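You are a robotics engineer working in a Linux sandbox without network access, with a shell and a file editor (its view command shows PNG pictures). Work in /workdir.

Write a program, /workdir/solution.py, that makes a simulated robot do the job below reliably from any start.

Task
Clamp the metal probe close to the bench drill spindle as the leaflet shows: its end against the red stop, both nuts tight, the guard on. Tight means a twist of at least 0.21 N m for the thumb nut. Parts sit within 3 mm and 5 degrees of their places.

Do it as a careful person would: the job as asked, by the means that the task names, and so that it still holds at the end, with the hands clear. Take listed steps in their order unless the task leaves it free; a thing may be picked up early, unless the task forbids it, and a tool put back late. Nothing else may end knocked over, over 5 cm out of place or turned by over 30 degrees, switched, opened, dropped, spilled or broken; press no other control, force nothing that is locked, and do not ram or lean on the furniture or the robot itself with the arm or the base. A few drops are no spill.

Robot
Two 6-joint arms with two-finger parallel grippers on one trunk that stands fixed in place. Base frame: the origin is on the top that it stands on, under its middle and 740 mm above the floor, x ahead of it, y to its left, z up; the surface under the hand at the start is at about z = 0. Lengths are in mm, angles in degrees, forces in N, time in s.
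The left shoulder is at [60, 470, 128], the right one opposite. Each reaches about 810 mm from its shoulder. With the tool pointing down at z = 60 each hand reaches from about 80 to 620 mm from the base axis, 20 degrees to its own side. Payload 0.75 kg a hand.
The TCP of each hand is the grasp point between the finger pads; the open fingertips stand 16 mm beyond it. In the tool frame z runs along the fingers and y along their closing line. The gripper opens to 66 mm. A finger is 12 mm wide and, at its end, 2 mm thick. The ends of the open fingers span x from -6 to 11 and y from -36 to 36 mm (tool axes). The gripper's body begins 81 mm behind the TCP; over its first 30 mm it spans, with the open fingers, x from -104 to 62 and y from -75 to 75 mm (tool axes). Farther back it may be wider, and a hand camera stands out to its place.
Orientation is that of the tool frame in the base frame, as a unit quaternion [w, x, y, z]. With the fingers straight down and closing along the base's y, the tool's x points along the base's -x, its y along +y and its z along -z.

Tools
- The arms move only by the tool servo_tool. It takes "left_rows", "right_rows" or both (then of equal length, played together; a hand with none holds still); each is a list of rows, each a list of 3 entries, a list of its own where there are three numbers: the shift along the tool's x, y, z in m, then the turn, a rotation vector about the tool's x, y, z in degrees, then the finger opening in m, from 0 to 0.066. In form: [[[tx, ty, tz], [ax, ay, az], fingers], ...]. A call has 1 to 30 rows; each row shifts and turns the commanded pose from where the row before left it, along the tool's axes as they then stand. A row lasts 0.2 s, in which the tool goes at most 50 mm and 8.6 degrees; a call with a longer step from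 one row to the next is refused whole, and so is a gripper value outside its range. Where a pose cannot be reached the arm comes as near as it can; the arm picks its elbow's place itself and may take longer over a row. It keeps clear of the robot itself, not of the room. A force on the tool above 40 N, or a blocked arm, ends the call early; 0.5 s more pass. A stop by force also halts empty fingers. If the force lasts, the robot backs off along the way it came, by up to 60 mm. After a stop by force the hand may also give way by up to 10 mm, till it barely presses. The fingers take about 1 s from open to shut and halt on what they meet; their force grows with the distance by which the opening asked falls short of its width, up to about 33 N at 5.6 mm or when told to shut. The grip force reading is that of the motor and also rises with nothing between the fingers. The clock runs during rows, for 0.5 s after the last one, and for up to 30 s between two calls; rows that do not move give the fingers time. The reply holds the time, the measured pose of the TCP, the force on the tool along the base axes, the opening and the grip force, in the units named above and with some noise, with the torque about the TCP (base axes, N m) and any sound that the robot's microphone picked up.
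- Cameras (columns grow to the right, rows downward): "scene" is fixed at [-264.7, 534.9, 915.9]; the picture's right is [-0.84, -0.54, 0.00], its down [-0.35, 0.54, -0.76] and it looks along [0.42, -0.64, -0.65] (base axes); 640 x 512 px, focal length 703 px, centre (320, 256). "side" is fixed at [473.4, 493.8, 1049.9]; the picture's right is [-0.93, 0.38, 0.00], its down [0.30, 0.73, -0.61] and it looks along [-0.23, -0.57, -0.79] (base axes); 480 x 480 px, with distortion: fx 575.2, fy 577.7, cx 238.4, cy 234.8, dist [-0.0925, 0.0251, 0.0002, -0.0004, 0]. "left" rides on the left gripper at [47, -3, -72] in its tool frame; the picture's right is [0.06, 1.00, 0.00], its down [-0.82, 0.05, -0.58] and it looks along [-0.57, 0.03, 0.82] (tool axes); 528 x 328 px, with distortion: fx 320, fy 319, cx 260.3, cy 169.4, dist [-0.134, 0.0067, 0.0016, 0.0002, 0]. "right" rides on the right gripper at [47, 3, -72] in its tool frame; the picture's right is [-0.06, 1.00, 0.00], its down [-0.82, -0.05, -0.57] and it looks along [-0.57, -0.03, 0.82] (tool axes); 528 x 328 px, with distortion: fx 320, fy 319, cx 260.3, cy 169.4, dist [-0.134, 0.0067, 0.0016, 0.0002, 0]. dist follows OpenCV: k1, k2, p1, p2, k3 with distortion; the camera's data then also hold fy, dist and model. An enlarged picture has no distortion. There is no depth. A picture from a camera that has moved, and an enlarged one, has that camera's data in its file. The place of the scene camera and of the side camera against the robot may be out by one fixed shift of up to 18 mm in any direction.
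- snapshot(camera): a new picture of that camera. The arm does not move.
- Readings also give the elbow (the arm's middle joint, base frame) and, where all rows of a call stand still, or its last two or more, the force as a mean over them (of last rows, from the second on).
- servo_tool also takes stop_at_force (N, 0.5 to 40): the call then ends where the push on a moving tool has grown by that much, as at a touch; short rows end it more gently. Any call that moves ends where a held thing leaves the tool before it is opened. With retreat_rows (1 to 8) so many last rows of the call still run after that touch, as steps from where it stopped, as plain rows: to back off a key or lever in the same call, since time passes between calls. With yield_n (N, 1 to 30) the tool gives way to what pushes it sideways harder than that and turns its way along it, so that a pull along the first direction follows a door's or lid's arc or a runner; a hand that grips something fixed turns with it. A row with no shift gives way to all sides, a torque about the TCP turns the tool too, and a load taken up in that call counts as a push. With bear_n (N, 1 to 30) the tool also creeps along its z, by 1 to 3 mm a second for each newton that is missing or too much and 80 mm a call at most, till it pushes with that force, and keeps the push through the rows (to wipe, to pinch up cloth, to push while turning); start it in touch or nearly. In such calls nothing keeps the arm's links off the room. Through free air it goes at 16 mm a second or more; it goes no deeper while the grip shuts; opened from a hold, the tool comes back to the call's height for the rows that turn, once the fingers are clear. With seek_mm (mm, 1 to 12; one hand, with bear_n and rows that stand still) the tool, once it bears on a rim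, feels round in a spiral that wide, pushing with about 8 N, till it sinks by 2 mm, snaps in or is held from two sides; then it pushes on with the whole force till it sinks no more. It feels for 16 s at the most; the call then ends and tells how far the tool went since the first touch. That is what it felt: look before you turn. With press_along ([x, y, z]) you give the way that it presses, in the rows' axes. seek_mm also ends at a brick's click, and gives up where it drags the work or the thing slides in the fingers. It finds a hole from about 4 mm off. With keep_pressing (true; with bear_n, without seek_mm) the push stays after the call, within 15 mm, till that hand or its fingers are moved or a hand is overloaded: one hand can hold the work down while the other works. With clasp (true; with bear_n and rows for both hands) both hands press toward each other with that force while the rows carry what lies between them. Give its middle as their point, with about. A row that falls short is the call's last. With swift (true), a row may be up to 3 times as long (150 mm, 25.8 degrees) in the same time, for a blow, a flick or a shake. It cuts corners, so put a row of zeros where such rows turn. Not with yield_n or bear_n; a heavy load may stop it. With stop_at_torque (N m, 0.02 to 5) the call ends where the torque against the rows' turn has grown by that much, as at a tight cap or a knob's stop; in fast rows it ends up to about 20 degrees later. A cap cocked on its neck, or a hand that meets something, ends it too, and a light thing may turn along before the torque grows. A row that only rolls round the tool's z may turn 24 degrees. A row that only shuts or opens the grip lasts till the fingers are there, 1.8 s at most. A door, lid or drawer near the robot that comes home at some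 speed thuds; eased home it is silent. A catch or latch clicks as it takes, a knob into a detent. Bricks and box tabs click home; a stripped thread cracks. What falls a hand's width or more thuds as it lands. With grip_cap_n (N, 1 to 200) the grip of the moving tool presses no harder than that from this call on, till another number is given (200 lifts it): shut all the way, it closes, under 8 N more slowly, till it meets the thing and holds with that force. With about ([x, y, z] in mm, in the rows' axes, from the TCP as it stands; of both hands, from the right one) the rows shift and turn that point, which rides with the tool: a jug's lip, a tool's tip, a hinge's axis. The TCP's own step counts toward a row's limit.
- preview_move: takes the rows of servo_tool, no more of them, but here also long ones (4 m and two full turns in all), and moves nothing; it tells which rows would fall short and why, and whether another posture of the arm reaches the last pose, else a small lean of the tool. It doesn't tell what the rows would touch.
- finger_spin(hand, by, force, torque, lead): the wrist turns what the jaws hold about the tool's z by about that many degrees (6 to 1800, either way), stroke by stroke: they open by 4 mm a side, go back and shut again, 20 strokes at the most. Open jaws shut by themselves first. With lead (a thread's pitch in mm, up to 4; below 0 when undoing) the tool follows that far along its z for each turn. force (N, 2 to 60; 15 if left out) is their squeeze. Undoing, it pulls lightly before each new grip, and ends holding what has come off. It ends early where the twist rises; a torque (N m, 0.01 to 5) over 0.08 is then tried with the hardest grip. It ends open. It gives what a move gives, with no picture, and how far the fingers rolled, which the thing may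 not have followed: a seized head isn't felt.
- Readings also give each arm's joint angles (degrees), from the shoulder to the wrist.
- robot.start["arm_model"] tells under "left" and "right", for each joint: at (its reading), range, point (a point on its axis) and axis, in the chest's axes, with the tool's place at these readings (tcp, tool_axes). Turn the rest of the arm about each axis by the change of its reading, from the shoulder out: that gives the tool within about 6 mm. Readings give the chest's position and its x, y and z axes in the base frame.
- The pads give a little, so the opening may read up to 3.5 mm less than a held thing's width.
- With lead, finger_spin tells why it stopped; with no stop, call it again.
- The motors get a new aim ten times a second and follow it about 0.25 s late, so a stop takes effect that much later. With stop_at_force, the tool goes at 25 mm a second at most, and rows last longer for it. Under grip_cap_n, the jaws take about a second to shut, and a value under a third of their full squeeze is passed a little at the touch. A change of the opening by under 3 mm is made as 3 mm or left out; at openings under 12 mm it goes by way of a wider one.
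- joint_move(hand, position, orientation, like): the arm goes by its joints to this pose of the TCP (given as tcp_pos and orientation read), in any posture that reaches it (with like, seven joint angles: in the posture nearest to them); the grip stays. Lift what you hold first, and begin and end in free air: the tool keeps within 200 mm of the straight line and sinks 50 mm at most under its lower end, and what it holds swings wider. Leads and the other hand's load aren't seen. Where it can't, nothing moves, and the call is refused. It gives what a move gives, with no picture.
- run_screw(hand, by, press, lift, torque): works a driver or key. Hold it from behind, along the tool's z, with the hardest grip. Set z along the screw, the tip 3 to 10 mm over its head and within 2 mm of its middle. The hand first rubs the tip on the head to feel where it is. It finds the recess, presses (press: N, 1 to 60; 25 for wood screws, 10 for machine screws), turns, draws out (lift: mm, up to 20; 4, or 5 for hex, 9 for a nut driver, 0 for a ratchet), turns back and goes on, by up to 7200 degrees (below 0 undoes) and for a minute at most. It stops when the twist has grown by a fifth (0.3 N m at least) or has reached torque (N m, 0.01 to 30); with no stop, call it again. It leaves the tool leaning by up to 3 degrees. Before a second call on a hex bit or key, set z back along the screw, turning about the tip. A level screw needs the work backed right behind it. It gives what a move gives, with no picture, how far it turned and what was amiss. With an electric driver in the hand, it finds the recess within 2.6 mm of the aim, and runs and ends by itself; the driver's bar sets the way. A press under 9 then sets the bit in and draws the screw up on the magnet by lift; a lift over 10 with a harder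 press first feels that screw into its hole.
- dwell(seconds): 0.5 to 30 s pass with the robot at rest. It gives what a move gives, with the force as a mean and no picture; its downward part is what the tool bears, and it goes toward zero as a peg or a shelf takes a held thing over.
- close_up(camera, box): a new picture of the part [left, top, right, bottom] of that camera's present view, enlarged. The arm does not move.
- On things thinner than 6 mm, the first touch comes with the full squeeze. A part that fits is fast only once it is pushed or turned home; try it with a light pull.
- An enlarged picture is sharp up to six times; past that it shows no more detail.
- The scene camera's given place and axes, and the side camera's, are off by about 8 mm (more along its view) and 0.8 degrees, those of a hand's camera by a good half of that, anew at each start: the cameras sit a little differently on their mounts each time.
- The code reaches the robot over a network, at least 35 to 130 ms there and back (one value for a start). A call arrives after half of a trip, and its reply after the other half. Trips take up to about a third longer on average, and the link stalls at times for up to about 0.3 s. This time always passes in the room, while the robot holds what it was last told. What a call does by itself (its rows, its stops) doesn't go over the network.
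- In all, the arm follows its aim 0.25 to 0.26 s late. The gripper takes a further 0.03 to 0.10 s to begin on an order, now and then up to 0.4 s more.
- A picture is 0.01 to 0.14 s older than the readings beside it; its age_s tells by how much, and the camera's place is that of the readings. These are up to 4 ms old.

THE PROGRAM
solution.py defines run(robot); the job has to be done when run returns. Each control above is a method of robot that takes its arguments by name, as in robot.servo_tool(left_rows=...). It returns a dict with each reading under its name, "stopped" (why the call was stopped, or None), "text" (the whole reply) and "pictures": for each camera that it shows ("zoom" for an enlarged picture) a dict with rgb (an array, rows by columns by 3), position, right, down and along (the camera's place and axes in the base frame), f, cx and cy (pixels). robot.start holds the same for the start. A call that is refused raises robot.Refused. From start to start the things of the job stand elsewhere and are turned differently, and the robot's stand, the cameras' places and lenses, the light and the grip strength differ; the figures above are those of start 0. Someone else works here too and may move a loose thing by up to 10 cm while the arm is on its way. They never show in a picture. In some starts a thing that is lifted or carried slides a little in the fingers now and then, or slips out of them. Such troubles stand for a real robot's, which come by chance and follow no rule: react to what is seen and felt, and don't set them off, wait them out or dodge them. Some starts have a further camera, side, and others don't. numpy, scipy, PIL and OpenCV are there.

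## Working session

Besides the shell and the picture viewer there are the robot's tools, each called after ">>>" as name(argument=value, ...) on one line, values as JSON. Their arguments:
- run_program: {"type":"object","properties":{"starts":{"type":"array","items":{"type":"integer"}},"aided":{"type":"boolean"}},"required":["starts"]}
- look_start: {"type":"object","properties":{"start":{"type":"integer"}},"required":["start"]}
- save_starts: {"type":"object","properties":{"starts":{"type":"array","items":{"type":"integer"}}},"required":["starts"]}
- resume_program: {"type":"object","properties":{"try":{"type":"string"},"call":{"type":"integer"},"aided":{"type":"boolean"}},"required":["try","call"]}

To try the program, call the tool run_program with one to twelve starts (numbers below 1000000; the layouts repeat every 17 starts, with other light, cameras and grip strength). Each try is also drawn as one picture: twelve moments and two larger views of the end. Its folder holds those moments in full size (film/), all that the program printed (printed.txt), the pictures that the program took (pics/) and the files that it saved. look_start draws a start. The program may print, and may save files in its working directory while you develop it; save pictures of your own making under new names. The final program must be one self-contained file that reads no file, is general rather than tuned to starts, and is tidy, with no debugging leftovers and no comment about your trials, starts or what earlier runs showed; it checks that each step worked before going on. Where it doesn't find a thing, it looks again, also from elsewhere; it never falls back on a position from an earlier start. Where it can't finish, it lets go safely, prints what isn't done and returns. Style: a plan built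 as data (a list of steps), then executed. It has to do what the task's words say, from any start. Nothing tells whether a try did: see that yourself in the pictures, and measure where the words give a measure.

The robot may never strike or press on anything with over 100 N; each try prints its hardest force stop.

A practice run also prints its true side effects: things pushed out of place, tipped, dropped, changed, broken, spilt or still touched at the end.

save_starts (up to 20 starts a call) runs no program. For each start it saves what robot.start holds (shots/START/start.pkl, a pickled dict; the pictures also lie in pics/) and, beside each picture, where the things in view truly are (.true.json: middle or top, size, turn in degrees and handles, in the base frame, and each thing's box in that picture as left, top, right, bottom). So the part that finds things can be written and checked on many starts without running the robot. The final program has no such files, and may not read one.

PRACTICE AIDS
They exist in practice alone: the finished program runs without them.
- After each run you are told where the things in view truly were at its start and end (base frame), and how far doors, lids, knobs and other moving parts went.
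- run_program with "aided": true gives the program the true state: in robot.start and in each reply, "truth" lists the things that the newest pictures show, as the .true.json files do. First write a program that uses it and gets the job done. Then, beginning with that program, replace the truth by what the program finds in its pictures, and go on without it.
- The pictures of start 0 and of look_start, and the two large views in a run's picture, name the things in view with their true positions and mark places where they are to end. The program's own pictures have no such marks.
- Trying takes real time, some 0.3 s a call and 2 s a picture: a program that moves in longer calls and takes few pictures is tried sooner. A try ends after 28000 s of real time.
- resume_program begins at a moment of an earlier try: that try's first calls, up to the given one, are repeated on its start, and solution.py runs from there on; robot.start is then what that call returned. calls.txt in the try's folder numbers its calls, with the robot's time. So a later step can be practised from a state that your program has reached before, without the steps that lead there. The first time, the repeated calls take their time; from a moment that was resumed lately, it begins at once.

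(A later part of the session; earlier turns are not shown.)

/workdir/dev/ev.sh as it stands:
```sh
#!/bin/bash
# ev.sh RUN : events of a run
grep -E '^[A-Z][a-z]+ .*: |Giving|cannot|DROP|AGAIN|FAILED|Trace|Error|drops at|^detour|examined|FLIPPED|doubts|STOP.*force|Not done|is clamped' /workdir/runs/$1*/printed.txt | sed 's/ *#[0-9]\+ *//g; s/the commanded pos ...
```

>>> run_program(starts=[200,201,202,203,204,205,206,207,208,209,210,211], aided=true)

```text
start 200: the program ran to its end; ended at 155 s after 61 calls; force stops 0; side effects: none; picture: runs/016_start200/film.png
truly, at the start (base frame, mm): probe cradle middle [232.0, 31.0, 12.0], turned -90.0 degrees; strap clamp middle [195.0, -386.0, 5.0], turned -87.0 degrees; clamp collar middle [345.0, -434.0, 5.0], turned 65.0 degrees; probe cradle middle [192.0, -33.0, 12.0], turned -67.0 degrees; strap clamp middle [224.0, -499.0, 5.0], turned -104.0 degrees; clamp collar middle [318.0, -497.0, 5.0], turned 88.0 degrees; end stop middle [407.0, -16.0, 18.0], turned 57.0 degrees; spark guard middle [337.0, 28.0, 29.0], turned -59.0 degrees; short metal probe middle [148.0, -228.0, 26.0], turned -108.0 degrees; thumb nut middle [401.0, -402.0, 10.0], turned 117.0 degrees; thumb nut middle [396.0, -497.0, 10.0], turned 68.0 degrees; cylinder barrel middle [430.0, 485.0, 35.0], turned -90.0 degrees; rear head middle [237.0, 479.0, 12.0], turned -85.0 degrees; return spring middle [245.0, 560.0, 20.0], turned -90.0 degrees; knurled bolt middle [401.0, 257.0, 67.0], turned 90.0 degrees; piston middle [420.0, 565.0, 56.0], turned -90.0 degrees
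truly, at the end (base frame, mm): probe cradle middle [232.0, 31.0, 12.0], turned -90.0 degrees; strap clamp middle [195.0, -386.0, 5.0], turned -87.0 degrees; clamp collar middle [345.0, -434.0, 5.0], turned 65.0 degrees; probe cradle middle [192.0, -33.0, 12.0], turned -67.0 degrees; strap clamp middle [224.0, -499.0, 5.0], turned -104.0 degrees; clamp collar middle [318.0, -497.0, 5.0], turned 88.0 degrees; end stop middle [407.0, -16.0, 18.0], turned 57.0 degrees; spark guard middle [337.0, 28.0, 29.0], turned -59.0 degrees; short metal probe middle [148.0, -228.0, 26.0], turned -108.0 degrees; thumb nut middle [401.0, -402.0, 10.0], turned 117.0 degrees; thumb nut middle [396.0, -497.0, 10.0], turned 68.0 degrees; cylinder barrel middle [430.0, 485.0, 35.0], turned -90.0 degrees; rear head middle [237.0, 479.0, 12.0], turned -85.0 degrees; return spring middle [245.0, 560.0, 20.0], turned -90.0 degrees; knurled bolt middle [401.0, 257.0, 67.0], turned 90.0 degrees; piston middle [420.0, 565.0, 56.0], turned -90.0 degrees

start 201: the program ran to its end; ended at 1140 s after 723 calls; force stops 0; side effects: none; picture: runs/016_start201/film.png
truly, at the start (base frame, mm): probe cradle middle [128.0, -33.0, 12.0], turned -91.0 degrees; strap clamp middle [105.0, -338.0, 5.0], turned -93.0 degrees; clamp collar middle [230.0, -346.0, 5.0], turned 74.0 degrees; probe cradle middle [97.0, -138.0, 12.0], turned -88.0 degrees; strap clamp middle [210.0, -401.0, 5.0], turned -88.0 degrees; clamp collar middle [210.0, -474.0, 5.0], turned 77.0 degrees; end stop middle [275.0, -11.0, 18.0], turned 120.0 degrees; spark guard middle [361.0, 17.0, 29.0], turned -75.0 degrees; short metal probe middle [192.0, -241.0, 26.0], turned -81.0 degrees; thumb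 nut middle [388.0, -384.0, 10.0], turned 91.0 degrees; thumb nut middle [353.0, -448.0, 10.0], turned 82.0 degrees; cylinder barrel middle [430.0, 485.0, 35.0], turned -90.0 degrees; rear head middle [237.0, 479.0, 12.0], turned -85.0 degrees; return spring middle [245.0, 560.0, 20.0], turned -90.0 degrees; knurled bolt middle [401.0, 257.0, 67.0], turned 90.0 degrees; piston middle [420.0, 565.0, 56.0], turned -90.0 degrees
truly, at the end (base frame, mm): probe cradle middle [310.0, -281.0, 28.0], turned -90.0 degrees; strap clamp middle [309.0, -281.0, 46.0], turned -89.0 degrees; clamp collar middle [311.0, -195.0, 56.0], turned -32.0 degrees; probe cradle middle [310.0, -195.0, 28.0], turned -90.0 degrees; strap clamp middle [309.0, -195.0, 46.0], turned -90.0 degrees; end stop middle [330.0, -323.0, 34.0], turned 0.0 degrees; spark guard middle [286.0, -117.0, 45.0], turned -90.0 degrees; short metal probe middle [330.0, -221.0, 39.0], turned 90.0 degrees; thumb nut middle [311.0, -281.0, 70.0], turned -82.0 degrees; thumb nut middle [311.0, -195.0, 70.0], turned 79.0 degrees; cylinder barrel middle [430.0, 485.0, 35.0], turned -90.0 degrees; rear head middle [237.0, 479.0, 12.0], turned -85.0 degrees; return spring middle [245.0, 560.0, 20.0], turned -90.0 degrees; knurled bolt middle [401.0, 257.0, 67.0], turned 90.0 degrees; piston middle [420.0, 565.0, 56.0], turned -90.0 degrees; small probe rest middle [192.0, -241.0, 14.0], turned -82.0 degrees

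start 202: the program ran to its end; ended at 1013 s after 621 calls; force stops 0; side effects: none; picture: runs/016_start202/film.png
truly, at the start (base frame, mm): probe cradle middle [219.0, 51.0, 12.0], turned -85.0 degrees; strap clamp middle [110.0, -329.0, 5.0], turned -88.0 degrees; clamp collar middle [189.0, -355.0, 5.0], turned 60.0 degrees; probe cradle middle [201.0, -68.0, 12.0], turned -118.0 degrees; strap clamp middle [213.0, -415.0, 5.0], turned -49.0 degrees; clamp collar middle [288.0, -452.0, 5.0], turned 122.0 degrees; end stop middle [244.0, -4.0, 18.0], turned 97.0 degrees; spark guard middle [332.0, 15.0, 29.0], turned -82.0 degrees; short metal probe middle [146.0, -201.0, 26.0], turned -62.0 degrees; thumb nut middle [344.0, -400.0, 10.0], turned 93.0 degrees; thumb nut middle [325.0, -498.0, 10.0], turned 78.0 degrees; cylinder barrel middle [430.0, 485.0, 35.0], turned -90.0 degrees; rear head middle [237.0, 479.0, 12.0], turned -85.0 degrees; return spring middle [245.0, 560.0, 20.0], turned -90.0 degrees; knurled bolt middle [401.0, 257.0, 67.0], turned 90.0 degrees; piston middle [420.0, 565.0, 56.0], turned -90.0 degrees
truly, at the end (base frame, mm): probe cradle middle [310.0, -195.0, 28.0], turned -90.0 degrees; strap clamp middle [309.0, -280.0, 46.0], turned -89.0 degrees; clamp collar middle [312.0, -280.0, 56.0], turned -14.0 degrees; probe cradle middle [310.0, -281.0, 28.0], turned -90.0 degrees; strap clamp middle [309.0, -194.0, 46.0], turned -90.0 degrees; clamp collar middle [312.0, -194.0, 56.0], turned 31.0 degrees; end stop middle [330.0, -323.0, 34.0], turned -40.0 degrees; spark guard middle [286.0, -117.0, 45.0], turned -90.0 degrees; short metal probe middle [330.0, -222.0, 39.0], turned -90.0 degrees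; thumb nut middle [311.0, -281.0, 70.0], turned -113.0 degrees; thumb nut middle [311.0, -195.0, 70.0], turned 64.0 degrees; cylinder barrel middle [430.0, 485.0, 35.0], turned -90.0 degrees; rear head middle [237.0, 479.0, 12.0], turned -85.0 degrees; return spring middle [245.0, 560.0, 20.0], turned -90.0 degrees; knurled bolt middle [401.0, 257.0, 67.0], turned 90.0 degrees; piston middle [420.0, 565.0, 56.0], turned -90.0 degrees

start 203: the program ran to its end; ended at 1150 s after 722 calls; force stops 0; side effects: none; picture: runs/016_start203/film.png
truly, at the start (base frame, mm): probe cradle middle [173.0, 12.0, 12.0], turned -88.0 degrees; strap clamp middle [183.0, -400.0, 5.0], turned -100.0 degrees; clamp collar middle [251.0, -405.0, 5.0], turned 91.0 degrees; probe cradle middle [108.0, -121.0, 12.0], turned -102.0 degrees; strap clamp middle [203.0, -477.0, 5.0], turned -85.0 degrees; clamp collar middle [311.0, -382.0, 5.0], turned 93.0 degrees; end stop middle [222.0, -88.0, 18.0], turned 73.0 degrees; spark guard middle [326.0, -8.0, 29.0], turned -60.0 degrees; short metal probe middle [193.0, -263.0, 26.0], turned -113.0 degrees; thumb nut middle [354.0, -408.0, 10.0], turned 83.0 degrees; thumb nut middle [373.0, -465.0, 10.0], turned 118.0 degrees; cylinder barrel middle [430.0, 485.0, 35.0], turned -90.0 degrees; rear head middle [237.0, 479.0, 12.0], turned -85.0 degrees; knurled bolt middle [401.0, 257.0, 67.0], turned 90.0 degrees; piston middle [420.0, 565.0, 56.0], turned -90.0 degrees; knurled bolt middle [401.0, 212.0, 67.0], turned 90.0 degrees
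truly, at the end (base frame, mm): probe cradle middle [310.0, -281.0, 28.0], turned -90.0 degrees; strap clamp middle [309.0, -280.0, 46.0], turned -90.0 degrees; clamp collar middle [312.0, -194.0, 56.0], turned -127.0 degrees; probe cradle middle [310.0, -195.0, 28.0], turned -90.0 degrees; strap clamp middle [309.0, -195.0, 46.0], turned -90.0 degrees; clamp collar middle [312.0, -280.0, 56.0], turned 69.0 degrees; end stop middle [330.0, -322.0, 34.0], turned -14.0 degrees; spark guard middle [286.0, -117.0, 45.0], turned -90.0 degrees; short metal probe middle [330.0, -221.0, 39.0], turned 90.0 degrees; thumb nut middle [311.0, -281.0, 70.0], turned 53.0 degrees; thumb nut middle [311.0, -195.0, 70.0], turned 120.0 degrees; cylinder barrel middle [430.0, 485.0, 35.0], turned -90.0 degrees; rear head middle [237.0, 479.0, 12.0], turned -85.0 degrees; knurled bolt middle [401.0, 257.0, 67.0], turned 90.0 degrees; piston middle [420.0, 565.0, 56.0], turned -90.0 degrees; knurled bolt middle [401.0, 212.0, 67.0], turned 90.0 degrees

start 204: the program ran to its end; ended at 1277 s after 753 calls; force stops 0; side effects: none; picture: runs/016_start204/film.png
truly, at the start (base frame, mm): probe cradle middle [244.0, 88.0, 12.0], turned -85.0 degrees; strap clamp middle [144.0, -351.0, 5.0], turned -117.0 degrees; clamp collar middle [228.0, -373.0, 5.0], turned 74.0 degrees; probe cradle middle [206.0, -47.0, 12.0], turned -58.0 degrees; strap clamp middle [225.0, -424.0, 5.0], turned -101.0 degrees; clamp collar middle [235.0, -482.0, 5.0], turned 109.0 degrees; end stop middle [287.0, -2.0, 18.0], turned 83.0 degrees; spark guard middle [438.0, 17.0, 29.0], turned -50.0 degrees; short metal probe middle [193.0, -215.0, 26.0], turned -83.0 degrees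; thumb nut middle [373.0, -401.0, 10.0], turned 70.0 degrees; thumb nut middle [412.0, -483.0, 10.0], turned 56.0 degrees; cylinder barrel middle [430.0, 485.0, 35.0], turned -90.0 degrees; rear head middle [237.0, 479.0, 12.0], turned -85.0 degrees; return spring middle [245.0, 560.0, 20.0], turned -90.0 degrees; knurled bolt middle [401.0, 257.0, 67.0], turned 90.0 degrees; piston middle [420.0, 565.0, 56.0], turned -90.0 degrees
truly, at the end (base frame, mm): probe cradle middle [310.0, -281.0, 28.0], turned -90.0 degrees; strap clamp middle [308.0, -281.0, 46.0], turned -89.0 degrees; clamp collar middle [311.0, -195.0, 56.0], turned -46.0 degrees; probe cradle middle [310.0, -195.0, 28.0], turned -90.0 degrees; strap clamp middle [309.0, -195.0, 46.0], turned -90.0 degrees; clamp collar middle [312.0, -281.0, 56.0], turned 120.0 degrees; end stop middle [330.0, -323.0, 34.0], turned -137.0 degrees; spark guard middle [286.0, -117.0, 45.0], turned -90.0 degrees; short metal probe middle [330.0, -222.0, 39.0], turned 90.0 degrees; thumb nut middle [311.0, -281.0, 70.0], turned -129.0 degrees; thumb nut middle [311.0, -195.0, 70.0], turned -118.0 degrees; cylinder barrel middle [430.0, 485.0, 35.0], turned -90.0 degrees; rear head middle [237.0, 479.0, 12.0], turned -85.0 degrees; return spring middle [245.0, 560.0, 20.0], turned -90.0 degrees; knurled bolt middle [401.0, 257.0, 67.0], turned 90.0 degrees; piston middle [420.0, 565.0, 56.0], turned -90.0 degrees

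start 205: the program ran to its end; ended at 1270 s after 702 calls; force stops 0; side effects: none; picture: runs/016_start205/film.png
truly, at the start (base frame, mm): probe cradle middle [269.0, 36.0, 12.0], turned -94.0 degrees; strap clamp middle [156.0, -315.0, 5.0], turned -95.0 degrees; clamp collar middle [285.0, -383.0, 5.0], turned 84.0 degrees; probe cradle middle [232.0, -56.0, 12.0], turned -75.0 degrees; strap clamp middle [215.0, -398.0, 5.0], turned -66.0 degrees; clamp collar middle [365.0, -481.0, 5.0], turned 105.0 degrees; end stop middle [307.0, -28.0, 18.0], turned 114.0 degrees; spark guard middle [391.0, 5.0, 29.0], turned -96.0 degrees; short metal probe middle [198.0, -195.0, 26.0], turned -85.0 degrees; thumb nut middle [361.0, -409.0, 10.0], turned 81.0 degrees; thumb nut middle [286.0, -503.0, 10.0], turned 66.0 degrees; cylinder barrel middle [430.0, 485.0, 35.0], turned -90.0 degrees; rear head middle [237.0, 479.0, 12.0], turned -85.0 degrees; return spring middle [245.0, 560.0, 20.0], turned -90.0 degrees; knurled bolt middle [401.0, 257.0, 67.0], turned 90.0 degrees; piston middle [420.0, 565.0, 56.0], turned -90.0 degrees
truly, at the end (base frame, mm): probe cradle middle [310.0, -281.0, 28.0], turned -90.0 degrees; strap clamp middle [309.0, -280.0, 46.0], turned -89.0 degrees; clamp collar middle [311.0, -195.0, 56.0], turned -106.0 degrees; probe cradle middle [310.0, -195.0, 28.0], turned -90.0 degrees; strap clamp middle [308.0, -195.0, 46.0], turned -90.0 degrees; clamp collar middle [311.0, -281.0, 56.0], turned -124.0 degrees; end stop middle [330.0, -323.0, 34.0], turned -7.0 degrees; spark guard middle [286.0, -117.0, 45.0], turned -90.0 degrees; short metal probe middle [330.0, -222.0, 39.0], turned 90.0 degrees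; thumb nut middle [311.0, -281.0, 70.0], turned -84.0 degrees; thumb nut middle [311.0, -195.0, 70.0], turned -61.0 degrees; cylinder barrel middle [430.0, 485.0, 35.0], turned -90.0 degrees; rear head middle [237.0, 479.0, 12.0], turned -85.0 degrees; return spring middle [245.0, 560.0, 20.0], turned -90.0 degrees; knurled bolt middle [401.0, 257.0, 67.0], turned 90.0 degrees; piston middle [420.0, 565.0, 56.0], turned -90.0 degrees

start 206: the program ran to its end; ended at 1372 s after 914 calls; force stops 0; side effects: none; picture: runs/016_start206/film.png
truly, at the start (base frame, mm): probe cradle middle [280.0, 83.0, 12.0], turned -122.0 degrees; strap clamp middle [128.0, -333.0, 5.0], turned -65.0 degrees; clamp collar middle [292.0, -389.0, 5.0], turned 78.0 degrees; probe cradle middle [112.0, -170.0, 12.0], turned -109.0 degrees; strap clamp middle [231.0, -380.0, 5.0], turned -113.0 degrees; clamp collar middle [205.0, -459.0, 5.0], turned 69.0 degrees; end stop middle [413.0, -29.0, 18.0], turned 73.0 degrees; spark guard middle [305.0, -7.0, 29.0], turned -125.0 degrees; short metal probe middle [206.0, -243.0, 26.0], turned -84.0 degrees; thumb nut middle [352.0, -404.0, 10.0], turned 100.0 degrees; thumb nut middle [352.0, -488.0, 10.0], turned 72.0 degrees; cylinder barrel middle [430.0, 485.0, 35.0], turned -90.0 degrees; rear head middle [237.0, 479.0, 12.0], turned -85.0 degrees; return spring middle [245.0, 560.0, 20.0], turned -90.0 degrees; knurled bolt middle [401.0, 257.0, 67.0], turned 90.0 degrees; piston middle [420.0, 565.0, 56.0], turned -90.0 degrees
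truly, at the end (base frame, mm): probe cradle middle [310.0, -281.0, 28.0], turned -90.0 degrees; strap clamp middle [309.0, -194.0, 46.0], turned -90.0 degrees; clamp collar middle [311.0, -195.0, 56.0], turned -85.0 degrees; probe cradle middle [310.0, -195.0, 28.0], turned -90.0 degrees; strap clamp middle [309.0, -280.0, 46.0], turned -89.0 degrees; clamp collar middle [311.0, -281.0, 56.0], turned 57.0 degrees; end stop middle [330.0, -323.0, 34.0], turned -120.0 degrees; spark guard middle [286.0, -117.0, 45.0], turned -90.0 degrees; short metal probe middle [330.0, -221.0, 39.0], turned 90.0 degrees; thumb nut middle [311.0, -281.0, 70.0], turned -122.0 degrees; thumb nut middle [311.0, -195.0, 70.0], turned -91.0 degrees; cylinder barrel middle [430.0, 485.0, 35.0], turned -90.0 degrees; rear head middle [237.0, 479.0, 12.0], turned -85.0 degrees; return spring middle [245.0, 560.0, 20.0], turned -90.0 degrees; knurled bolt middle [401.0, 257.0, 67.0], turned 90.0 degrees; piston middle [420.0, 565.0, 56.0], turned -90.0 degrees

start 207: the program ran to its end; ended at 1121 s after 604 calls; force stops 0; side effects: none; picture: runs/016_start207/film.png
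truly, at the start (base frame, mm): probe cradle middle [256.0, 76.0, 12.0], turned -74.0 degrees; strap clamp middle [173.0, -366.0, 5.0], turned -63.0 degrees; clamp collar middle [179.0, -289.0, 5.0], turned 52.0 degrees; probe cradle middle [162.0, -23.0, 12.0], turned -81.0 degrees; strap clamp middle [285.0, -494.0, 5.0], turned -72.0 degrees; clamp collar middle [298.0, -399.0, 5.0], turned 109.0 degrees; end stop middle [280.0, -33.0, 18.0], turned 119.0 degrees; spark guard middle [411.0, 4.0, 29.0], turned -102.0 degrees; short metal probe middle [195.0, -185.0, 26.0], turned -77.0 degrees; thumb nut middle [414.0, -388.0, 10.0], turned 66.0 degrees; thumb nut middle [355.0, -463.0, 10.0], turned 103.0 degrees; cylinder barrel middle [430.0, 485.0, 35.0], turned -90.0 degrees; rear head middle [237.0, 479.0, 12.0], turned -85.0 degrees; return spring middle [245.0, 560.0, 20.0], turned -90.0 degrees; knurled bolt middle [401.0, 257.0, 67.0], turned 90.0 degrees; piston middle [420.0, 565.0, 56.0], turned -90.0 degrees
truly, at the end (base frame, mm): probe cradle middle [310.0, -195.0, 28.0], turned -90.0 degrees; strap clamp middle [309.0, -281.0, 46.0], turned -90.0 degrees; clamp collar middle [311.0, -280.0, 56.0], turned -134.0 degrees; probe cradle middle [310.0, -281.0, 28.0], turned -90.0 degrees; strap clamp middle [309.0, -195.0, 46.0], turned -90.0 degrees; clamp collar middle [311.0, -195.0, 56.0], turned -15.0 degrees; end stop middle [330.0, -323.0, 34.0], turned -14.0 degrees; spark guard middle [286.0, -117.0, 45.0], turned -89.0 degrees; short metal probe middle [330.0, -221.0, 39.0], turned 90.0 degrees; thumb nut middle [311.0, -195.0, 70.0], turned 87.0 degrees; thumb nut middle [311.0, -281.0, 70.0], turned -113.0 degrees; cylinder barrel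 middle [430.0, 485.0, 35.0], turned -90.0 degrees; rear head middle [237.0, 479.0, 12.0], turned -85.0 degrees; return spring middle [245.0, 560.0, 20.0], turned -90.0 degrees; knurled bolt middle [401.0, 257.0, 67.0], turned 90.0 degrees; piston middle [420.0, 565.0, 56.0], turned -90.0 degrees

start 208: the program ran to its end; ended at 1212 s after 666 calls; force stops 0; side effects: none; picture: runs/016_start208/film.png
truly, at the start (base frame, mm): probe cradle middle [111.0, -9.0, 12.0], turned -68.0 degrees; strap clamp middle [224.0, -387.0, 5.0], turned -105.0 degrees; clamp collar middle [203.0, -338.0, 5.0], turned 90.0 degrees; probe cradle middle [104.0, -144.0, 12.0], turned -61.0 degrees; strap clamp middle [117.0, -338.0, 5.0], turned -59.0 degrees; clamp collar middle [298.0, -452.0, 5.0], turned 57.0 degrees; end stop middle [270.0, -12.0, 18.0], turned 59.0 degrees; spark guard middle [445.0, -9.0, 29.0], turned -79.0 degrees; short metal probe middle [206.0, -239.0, 26.0], turned -91.0 degrees; thumb nut middle [430.0, -385.0, 10.0], turned 83.0 degrees; thumb nut middle [377.0, -431.0, 10.0], turned 89.0 degrees; cylinder barrel middle [430.0, 485.0, 35.0], turned -90.0 degrees; rear head middle [237.0, 479.0, 12.0], turned -85.0 degrees; return spring middle [245.0, 560.0, 20.0], turned -90.0 degrees; knurled bolt middle [401.0, 257.0, 67.0], turned 90.0 degrees; small probe rest middle [206.0, -239.0, 14.0], turned -91.0 degrees
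truly, at the end (base frame, mm): probe cradle middle [310.0, -281.0, 28.0], turned -90.0 degrees; strap clamp middle [308.0, -195.0, 46.0], turned -90.0 degrees; clamp collar middle [311.0, -280.0, 56.0], turned 14.0 degrees; probe cradle middle [310.0, -195.0, 28.0], turned -90.0 degrees; strap clamp middle [309.0, -281.0, 46.0], turned -90.0 degrees; clamp collar middle [311.0, -195.0, 56.0], turned -108.0 degrees; end stop middle [330.0, -323.0, 34.0], turned -153.0 degrees; spark guard middle [286.0, -117.0, 45.0], turned 90.0 degrees; short metal probe middle [330.0, -221.0, 39.0], turned 90.0 degrees; thumb nut middle [311.0, -195.0, 70.0], turned 129.0 degrees; thumb nut middle [311.0, -281.0, 70.0], turned -95.0 degrees; cylinder barrel middle [430.0, 485.0, 35.0], turned -90.0 degrees; rear head middle [237.0, 479.0, 12.0], turned -85.0 degrees; return spring middle [245.0, 560.0, 20.0], turned -90.0 degrees; small probe rest middle [206.0, -240.0, 14.0], turned -91.0 degrees; knurled bolt middle [401.0, 257.0, 67.0], turned 90.0 degrees

start 209: the program ran to its end; ended at 1137 s after 759 calls; force stops 0; side effects: none; picture: runs/016_start209/film.png
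truly, at the start (base frame, mm): probe cradle middle [198.0, 51.0, 12.0], turned -126.0 degrees; strap clamp middle [145.0, -371.0, 5.0], turned -83.0 degrees; clamp collar middle [254.0, -393.0, 5.0], turned 60.0 degrees; probe cradle middle [190.0, -71.0, 12.0], turned -107.0 degrees; strap clamp middle [193.0, -445.0, 5.0], turned -114.0 degrees; clamp collar middle [262.0, -491.0, 5.0], turned 69.0 degrees; end stop middle [294.0, -26.0, 18.0], turned 62.0 degrees; spark guard middle [415.0, 8.0, 29.0], turned -84.0 degrees; short metal probe middle [189.0, -204.0, 26.0], turned -85.0 degrees; thumb nut middle [407.0, -406.0, 10.0], turned 112.0 degrees; thumb nut middle [343.0, -440.0, 10.0], turned 114.0 degrees; cylinder barrel middle [430.0, 485.0, 35.0], turned -90.0 degrees; rear head middle [237.0, 479.0, 12.0], turned -85.0 degrees; return spring middle [245.0, 560.0, 20.0], turned -90.0 degrees; knurled bolt middle [401.0, 257.0, 67.0], turned 90.0 degrees; piston middle [420.0, 565.0, 56.0], turned -90.0 degrees
truly, at the end (base frame, mm): probe cradle middle [310.0, -195.0, 28.0], turned -90.0 degrees; strap clamp middle [309.0, -280.0, 46.0], turned -90.0 degrees; clamp collar middle [311.0, -280.0, 56.0], turned -15.0 degrees; probe cradle middle [310.0, -281.0, 28.0], turned -90.0 degrees; strap clamp middle [309.0, -194.0, 46.0], turned -90.0 degrees; clamp collar middle [311.0, -195.0, 56.0], turned -20.0 degrees; end stop middle [330.0, -323.0, 34.0], turned -62.0 degrees; spark guard middle [286.0, -117.0, 45.0], turned -90.0 degrees; short metal probe middle [330.0, -221.0, 39.0], turned 90.0 degrees; thumb nut middle [311.0, -195.0, 70.0], turned 119.0 degrees; thumb nut middle [311.0, -281.0, 70.0], turned -80.0 degrees; cylinder barrel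 middle [430.0, 485.0, 35.0], turned -90.0 degrees; rear head middle [237.0, 479.0, 12.0], turned -85.0 degrees; return spring middle [245.0, 560.0, 20.0], turned -90.0 degrees; knurled bolt middle [401.0, 257.0, 67.0], turned 90.0 degrees; piston middle [420.0, 565.0, 56.0], turned -90.0 degrees

start 210: the program ran to its end; ended at 1114 s after 683 calls; force stops 0; side effects: none; picture: runs/016_start210/film.png
truly, at the start (base frame, mm): probe cradle middle [203.0, 56.0, 12.0], turned -105.0 degrees; strap clamp middle [94.0, -320.0, 5.0], turned -61.0 degrees; clamp collar middle [284.0, -404.0, 5.0], turned 127.0 degrees; probe cradle middle [86.0, -171.0, 12.0], turned -91.0 degrees; strap clamp middle [158.0, -378.0, 5.0], turned -90.0 degrees; clamp collar middle [222.0, -358.0, 5.0], turned 60.0 degrees; end stop middle [309.0, 24.0, 18.0], turned 96.0 degrees; spark guard middle [391.0, 13.0, 29.0], turned -98.0 degrees; short metal probe middle [205.0, -257.0, 26.0], turned -82.0 degrees; thumb nut middle [378.0, -409.0, 10.0], turned 77.0 degrees; thumb nut middle [420.0, -474.0, 10.0], turned 112.0 degrees; cylinder barrel middle [430.0, 485.0, 35.0], turned -90.0 degrees; rear head middle [237.0, 479.0, 12.0], turned -85.0 degrees; knurled bolt middle [401.0, 257.0, 67.0], turned 90.0 degrees; piston middle [420.0, 565.0, 56.0], turned -90.0 degrees; leaflet middle [577.0, -303.0, 133.0], turned -88.0 degrees
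truly, at the end (base frame, mm): probe cradle middle [310.0, -281.0, 28.0], turned -90.0 degrees; strap clamp middle [309.0, -195.0, 46.0], turned -90.0 degrees; clamp collar middle [311.0, -194.0, 56.0], turned -83.0 degrees; probe cradle middle [310.0, -195.0, 28.0], turned -90.0 degrees; strap clamp middle [308.0, -280.0, 46.0], turned -90.0 degrees; clamp collar middle [311.0, -280.0, 56.0], turned -45.0 degrees; end stop middle [330.0, -323.0, 34.0], turned -23.0 degrees; spark guard middle [286.0, -117.0, 45.0], turned -90.0 degrees; short metal probe middle [330.0, -222.0, 39.0], turned 90.0 degrees; thumb nut middle [311.0, -195.0, 70.0], turned 87.0 degrees; thumb nut middle [311.0, -281.0, 70.0], turned -83.0 degrees; cylinder barrel middle [430.0, 485.0, 35.0], turned -90.0 degrees; rear head middle [237.0, 479.0, 12.0], turned -85.0 degrees; knurled bolt middle [401.0, 257.0, 67.0], turned 90.0 degrees; piston middle [420.0, 565.0, 56.0], turned -90.0 degrees; leaflet middle [577.0, -303.0, 133.0], turned -88.0 degrees

start 211: the program ran to its end; ended at 285 s after 139 calls; force stops 0; side effects: none; picture: runs/016_start211/film.png
truly, at the start (base frame, mm): probe cradle middle [187.0, 49.0, 12.0], turned -99.0 degrees; strap clamp middle [196.0, -352.0, 5.0], turned -119.0 degrees; clamp collar middle [352.0, -407.0, 5.0], turned 99.0 degrees; probe cradle middle [209.0, -56.0, 12.0], turned -122.0 degrees; strap clamp middle [97.0, -347.0, 5.0], turned -102.0 degrees; clamp collar middle [198.0, -467.0, 5.0], turned 119.0 degrees; end stop middle [422.0, -27.0, 18.0], turned 105.0 degrees; spark guard middle [293.0, 18.0, 29.0], turned -119.0 degrees; short metal probe middle [143.0, -214.0, 26.0], turned -54.0 degrees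; thumb nut middle [411.0, -413.0, 10.0], turned 88.0 degrees; thumb nut middle [304.0, -508.0, 10.0], turned 101.0 degrees; cylinder barrel middle [430.0, 485.0, 35.0], turned -90.0 degrees; rear head middle [237.0, 479.0, 12.0], turned -85.0 degrees; return spring middle [245.0, 560.0, 20.0], turned -90.0 degrees; knurled bolt middle [401.0, 257.0, 67.0], turned 90.0 degrees; piston middle [420.0, 565.0, 56.0], turned -90.0 degrees
truly, at the end (base frame, mm): probe cradle middle [310.0, -281.0, 28.0], turned -90.0 degrees; strap clamp middle [196.0, -352.0, 5.0], turned -119.0 degrees; clamp collar middle [352.0, -407.0, 5.0], turned 99.0 degrees; probe cradle middle [310.0, -195.0, 28.0], turned -90.0 degrees; strap clamp middle [97.0, -347.0, 5.0], turned -102.0 degrees; clamp collar middle [198.0, -467.0, 5.0], turned 119.0 degrees; end stop middle [422.0, -27.0, 18.0], turned 105.0 degrees; spark guard middle [293.0, 18.0, 29.0], turned -119.0 degrees; short metal probe middle [143.0, -214.0, 26.0], turned -54.0 degrees; thumb nut middle [411.0, -413.0, 10.0], turned 88.0 degrees; thumb nut middle [304.0, -508.0, 10.0], turned 101.0 degrees; knurled bolt middle [401.0, 124.0, 67.0], turned 90.0 degrees; knurled bolt middle [400.0, 168.0, 67.0], turned 90.0 degrees; bolt block middle [400.0, 190.0, 28.0], turned -90.0 degrees; wiper ring middle [310.0, 175.0, 5.0], turned -90.0 degrees; knurled bolt middle [401.0, 212.0, 67.0], turned 90.0 degrees
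```

```bash
cd /workdir; for s in 200 201 202 203 204 205 206 207 208 209 210 211; do echo "--- $s"; W=170 dev/ev.sh 016_start$s | head -24; done
```

```text
--- 200
Giving up: the drill's plate is nowhere to be seen
Not done: Fit the cradle by the drill; Fit the cradle by the end stop; Fit the end stop; Lay the probe in; Fit the strap by the drill; Fit the strap by the end stop; Fit 
--- 201
detour [ 210.1  -402.07    5.12] (20, 0.0, 0, 0.0) 20 [ 282.37 -420.      1.04    0.      1.9     0.  ]
detour [ 105.3  -339.23    5.12] (40, 6.0, 0.0, 0.0) 40 [ 122.05 -121.18    1.04    0.5     1.86  -30.  ]
The probe is clamped and the guard is on.
--- 202
Lay the probe in: the fingers missed the probe
The probe is clamped and the guard is on.
--- 203
detour [  97.96 -116.59   12.  ] (0, 0.0, 0, 0.0) 0 [ 121. -140.    0.    0.    0.    0.]
detour [ 199.45 -472.48    5.12] (35, 0.0, 0, 0.0) 35 [ 282.37 -480.      1.04    0.      1.9     0.  ]
examined [ 277.64 -478.19    4.75] [-0.03 -0.    1.  ] 0.75 2
Fit the strap by the drill: the strap is not where it was
Fit the collar by the drill: the collar does not sit in its place
detour [313.08   2.65  29.  ] (5, 6.0, 0, 0.0) 5 [ 140. -140.    0.    0.    0.    0.]
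The probe is clamped and the guard is on.
--- 204
detour [ 224.9  -426.18    5.12] (20, 0.0, 0, 0.0) 20 [ 322.37 -480.      1.04    0.      1.9     0.  ]
detour [ 145.21 -352.18    5.12] (30, 6.0, 0.0, 0.0) 30 [ 122.05 -101.18    1.04    0.5     1.86  -30.  ]
Fit the strap by the end stop: the strap slipped out of the fingers
examined [ 136.86 -139.83    5.27] [ 0.02  0.   -1.  ] 0.65 2
detour [ 136.86 -139.83    6.  ] (-175, 0.0, 0, 0.0) -175 [122.17 -98.75  10.   173.87  46.59   0.  ]
detour [ 120. -100.    6.] (-135, 0.0, 0, 0.0) -135 [ 116.54 -102.     28.    -23.51   87.75   23.51]
detour [443.67  12.82  29.  ] (-25, 12.0, 0, -23.799999999999997) -25 [ 120. -100.    0.    0.    0.   30.]
The probe is clamped and the guard is on.
--- 205
detour [ 218.98 -395.88    5.12] (10, 0.0, 0, 0.0) 10 [ 221.18 -397.95    1.04   -0.99    1.72   59.99]
Put on the thumb nut by the drill: the thumb nut slipped out of the fingers
examined [ 324.86 -384.67    9.94] [-0.01  0.   -1.  ] 0.54 2
detour [ 324.86 -384.67    9.5 ] (-140, 6.0, 0.0, 0.0) -140 [ 360.   -409.5    14.3     0.   -127.28 -127.28]
The probe is clamped and the guard is on.
--- 206
detour [276.51  90.7   12.  ] (15, 0.0, -30, 0.0) 15 [ 121. -120.    0.    0.    0.    0.]
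detour [ 234.39 -372.74    5.12] (0, 0.0, 0, 0.0) 0 [ 122.37 -140.      1.04    0.      1.9     0.  ]
Fit the strap by the drill: the strap has moved
detour [ 234.41 -373.53    4.96] (-5, 0.0, 0, 0.0) -5 [ 122.37 -140.      1.04    0.      1.9     0.  ]
examined [ 156.91 -380.78    4.81] [-0.03  0.    1.  ] 0.8 2
Fit the strap by the drill: the strap is not where it was
detour [ 130.47 -327.96    5.12] (25, 0.0, 0, 0.0) 25 [ 122.05 -141.18    1.04    0.5     1.86  -30.  ]
detour [ 156.91 -380.78    5.12] (35, 0.0, 36, 0.0) 35 [ 122.05 -138.82    1.04   -0.5     1.86   30.  ]
Fit the strap by the end stop: the strap lies otherwise than it seemed to
examined [ 157.1  -380.6     4.89] [-0.03  0.01  1.  ] 0.76 2
Fit the strap by the end stop: there is no way to hold the strap
detour [ 157.1  -380.6     5.12] (-30, 0.0, 36, 0.0) -30 [ 122.37 -140.      1.04    0.      1.9     0.  ]
measure [ 118.   -138.82    0.76    2.3     0.21 -175.22] 0.48 1.5 FLIPPED
examined [ 139.29 -136.93    4.79] [-0.03  0.    1.  ] 0.73 2
Fit the strap by the end stop: the strap lies the other way round
The probe is clamped and the guard is on.
--- 207
examined [115.58 -96.82  11.4 ] [ 0. -0.  1.] 0.63 2
Fit the cradle by the end stop: the cradle is not where it was
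The probe is clamped and the guard is on.
--- 208
examined [  33.3  -102.41   10.29] [0. 0. 1.] 0.61 2
Fit the cradle by the drill: the cradle is not where it was
detour [ 225.61 -392.27    5.12] (0, 0.0, 0, 0.0) 0 [ 122.37 -140.      1.04    0.      1.9     0.  ]
detour [453.26 -18.99  29.  ] (40, 12.0, 44, 23.799999999999997) 40 [ 120. -140.    0.    0.    0.   30.]
The probe is clamped and the guard is on.
--- 209
detour [193.29  55.72  12.  ] (0, 0.0, 0, 0.0) 0 [200.5   20.87   0.     0.     0.    60.  ]
detour [ 194.53 -440.54    5.12] (40, 0.0, 0, 0.0) 40 [ 400.   -482.37    1.04    1.49    1.49  -89.99]
detour [ 145.17 -367.75    5.12] (30, 0.0, 36, 0.0) 30 [ 181.18 -337.95    1.04   -0.99    1.72   59.99]
The probe is clamped and the guard is on.
--- 210
detour [  94.94 -321.57    5.12] (30, 0.0, 0, 0.0) 30 [ 122.05 -141.18    1.04    0.5     1.86  -30.  ]
detour [ 158.4  -380.04    5.12] (30, 0.0, 18.0, 0.0) 30 [ 122.05 -141.18    1.04    0.5     1.86  -30.  ]
The probe is clamped and the guard is on.
--- 211
examined [ 144.07 -113.21   14.7 ] [-0.01  0.    1.  ] 0.62 2
Fit the cradle by the drill: the cradle is not where it was
detour [ 144.07 -113.21   12.  ] (0, 0.0, 0, 0.0) 0 [ 181. -100.    0.    0.    0.    0.]
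Traceback (most recent call last):
TypeError: unsupported operand type(s) for -: 'NoneType' and 'float'
```

```bash
cd /workdir; tail -30 runs/016_start211/printed.txt | cut -c1-220; echo; cut -c1-250 runs/016_start200/printed.txt | head -20; cat dev/sh.py
```

```text
    ~~~~^^^^^^^^^^^^^^^^
  File "solution.py", line 2383, in run
    fitter.do(left[0])
    ~~~~~~~~~^^^^^^^^^
  File "solution.py", line 2316, in do
    return self.recover(step) or step.action(self, step)
                                 ~~~~~~~~~~~^^^^^^^^^^^^
  File "solution.py", line 2139, in slide_on
    tool = self.line_up(step)
  File "solution.py", line 2106, in line_up
    self.fetch(step)
    ~~~~~~~~~~^^^^^^
  File "solution.py", line 2083, in fetch
    return self.pick(part, grasp, tool)
           ~~~~~~~~~^^^^^^^^^^^^^^^^^^^
  File "solution.py", line 1995, in pick
    tool = self.close_on(part, grasp, tool)
  File "solution.py", line 2010, in close_on
    arm.settle(back(tool, 22), tool[:3, 2], tolerance=min(1.5, (grasp.opening - grasp.pinch.width) / 6))
    ~~~~~~~~~~^^^^^^^^^^^^^^^^^^^^^^^^^^^^^^^^^^^^^^^^^^^^^^^^^^^^^^^^^^^^^^^^^^^^^^^^^^^^^^^^^^^^^^^^^^
  File "solution.py", line 1300, in settle
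    back = self.calibration.readings(before) - goal
           ~~~~~~~~~~~~~~~~~~~~~~~~~^^^^^^^^
  File "solution.py", line 965, in readings
    return q - self.error(q - self.values[:6])
                          ~~^~~~~~~~~~~~~~~~~
TypeError: unsupported operand type(s) for -: 'NoneType' and 'float'


                                                                                                                                                                                                                            

      #0       #1 fingers [-0.6  -4.5   1.53 -0.32 -0.02 -0.28] 0.88
      #2       #3 fingers [-0.74 -0.11  1.8  -0.06 -0.    0.03] 0.8
      #4       #5       #6       #7       #8       #9       #10       #11       #12       #13       #14       #15       #16       #17       #18       #19       #20       #21       #22       #23       #24   far off [ 2.45 -2.57 -8.29] [ 0.08 -0.54  0.
      #25       #26       #27 Giving up: the drill's plate is nowhere to be seen

===== state 99 call 59 clock 147.8 real 243 cpu 33
Not done: Fit the cradle by the drill; Fit the cradle by the end stop; Fit the end stop; Lay the probe in; Fit the strap by the drill; Fit the strap by the end stop; Fit the collar by the drill; Fit the collar by the end stop; Put on the thumb nut by

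                                                                                                                                                                                                                                                          
"""usage: sh.py RUN n n n ... (n: picture numbers; suffix r = raw) -> pics/m.png"""
exec(open('/workdir/dev/lib.py').read())
D=load(sys.argv[1]); ims=[]
for a in sys.argv[2:]:
    raw=a.endswith('r'); i=int(a.rstrip('r')); d=D[i]; v=viewof(d)
    nxt=D[min(i+(1 if 'dist' not in d['pic'] else 2),len(D)-1)]
    items=[] if raw else [(PLATE,d['plate'])]+[(KIND[n].shape,p) for n,p,m,h in d['parts']]
    k=min(1.0,700/v.size[0]) if v.size[0]>600 else 700/v.size[0]
    im=overlay(v,items,k=k,gain=1.3).copy()
    cv2.putText(im,'#%d'%i,(5,18),0,0.6,(255,255,0),2); ims.append(im)
mont(ims,2)
```

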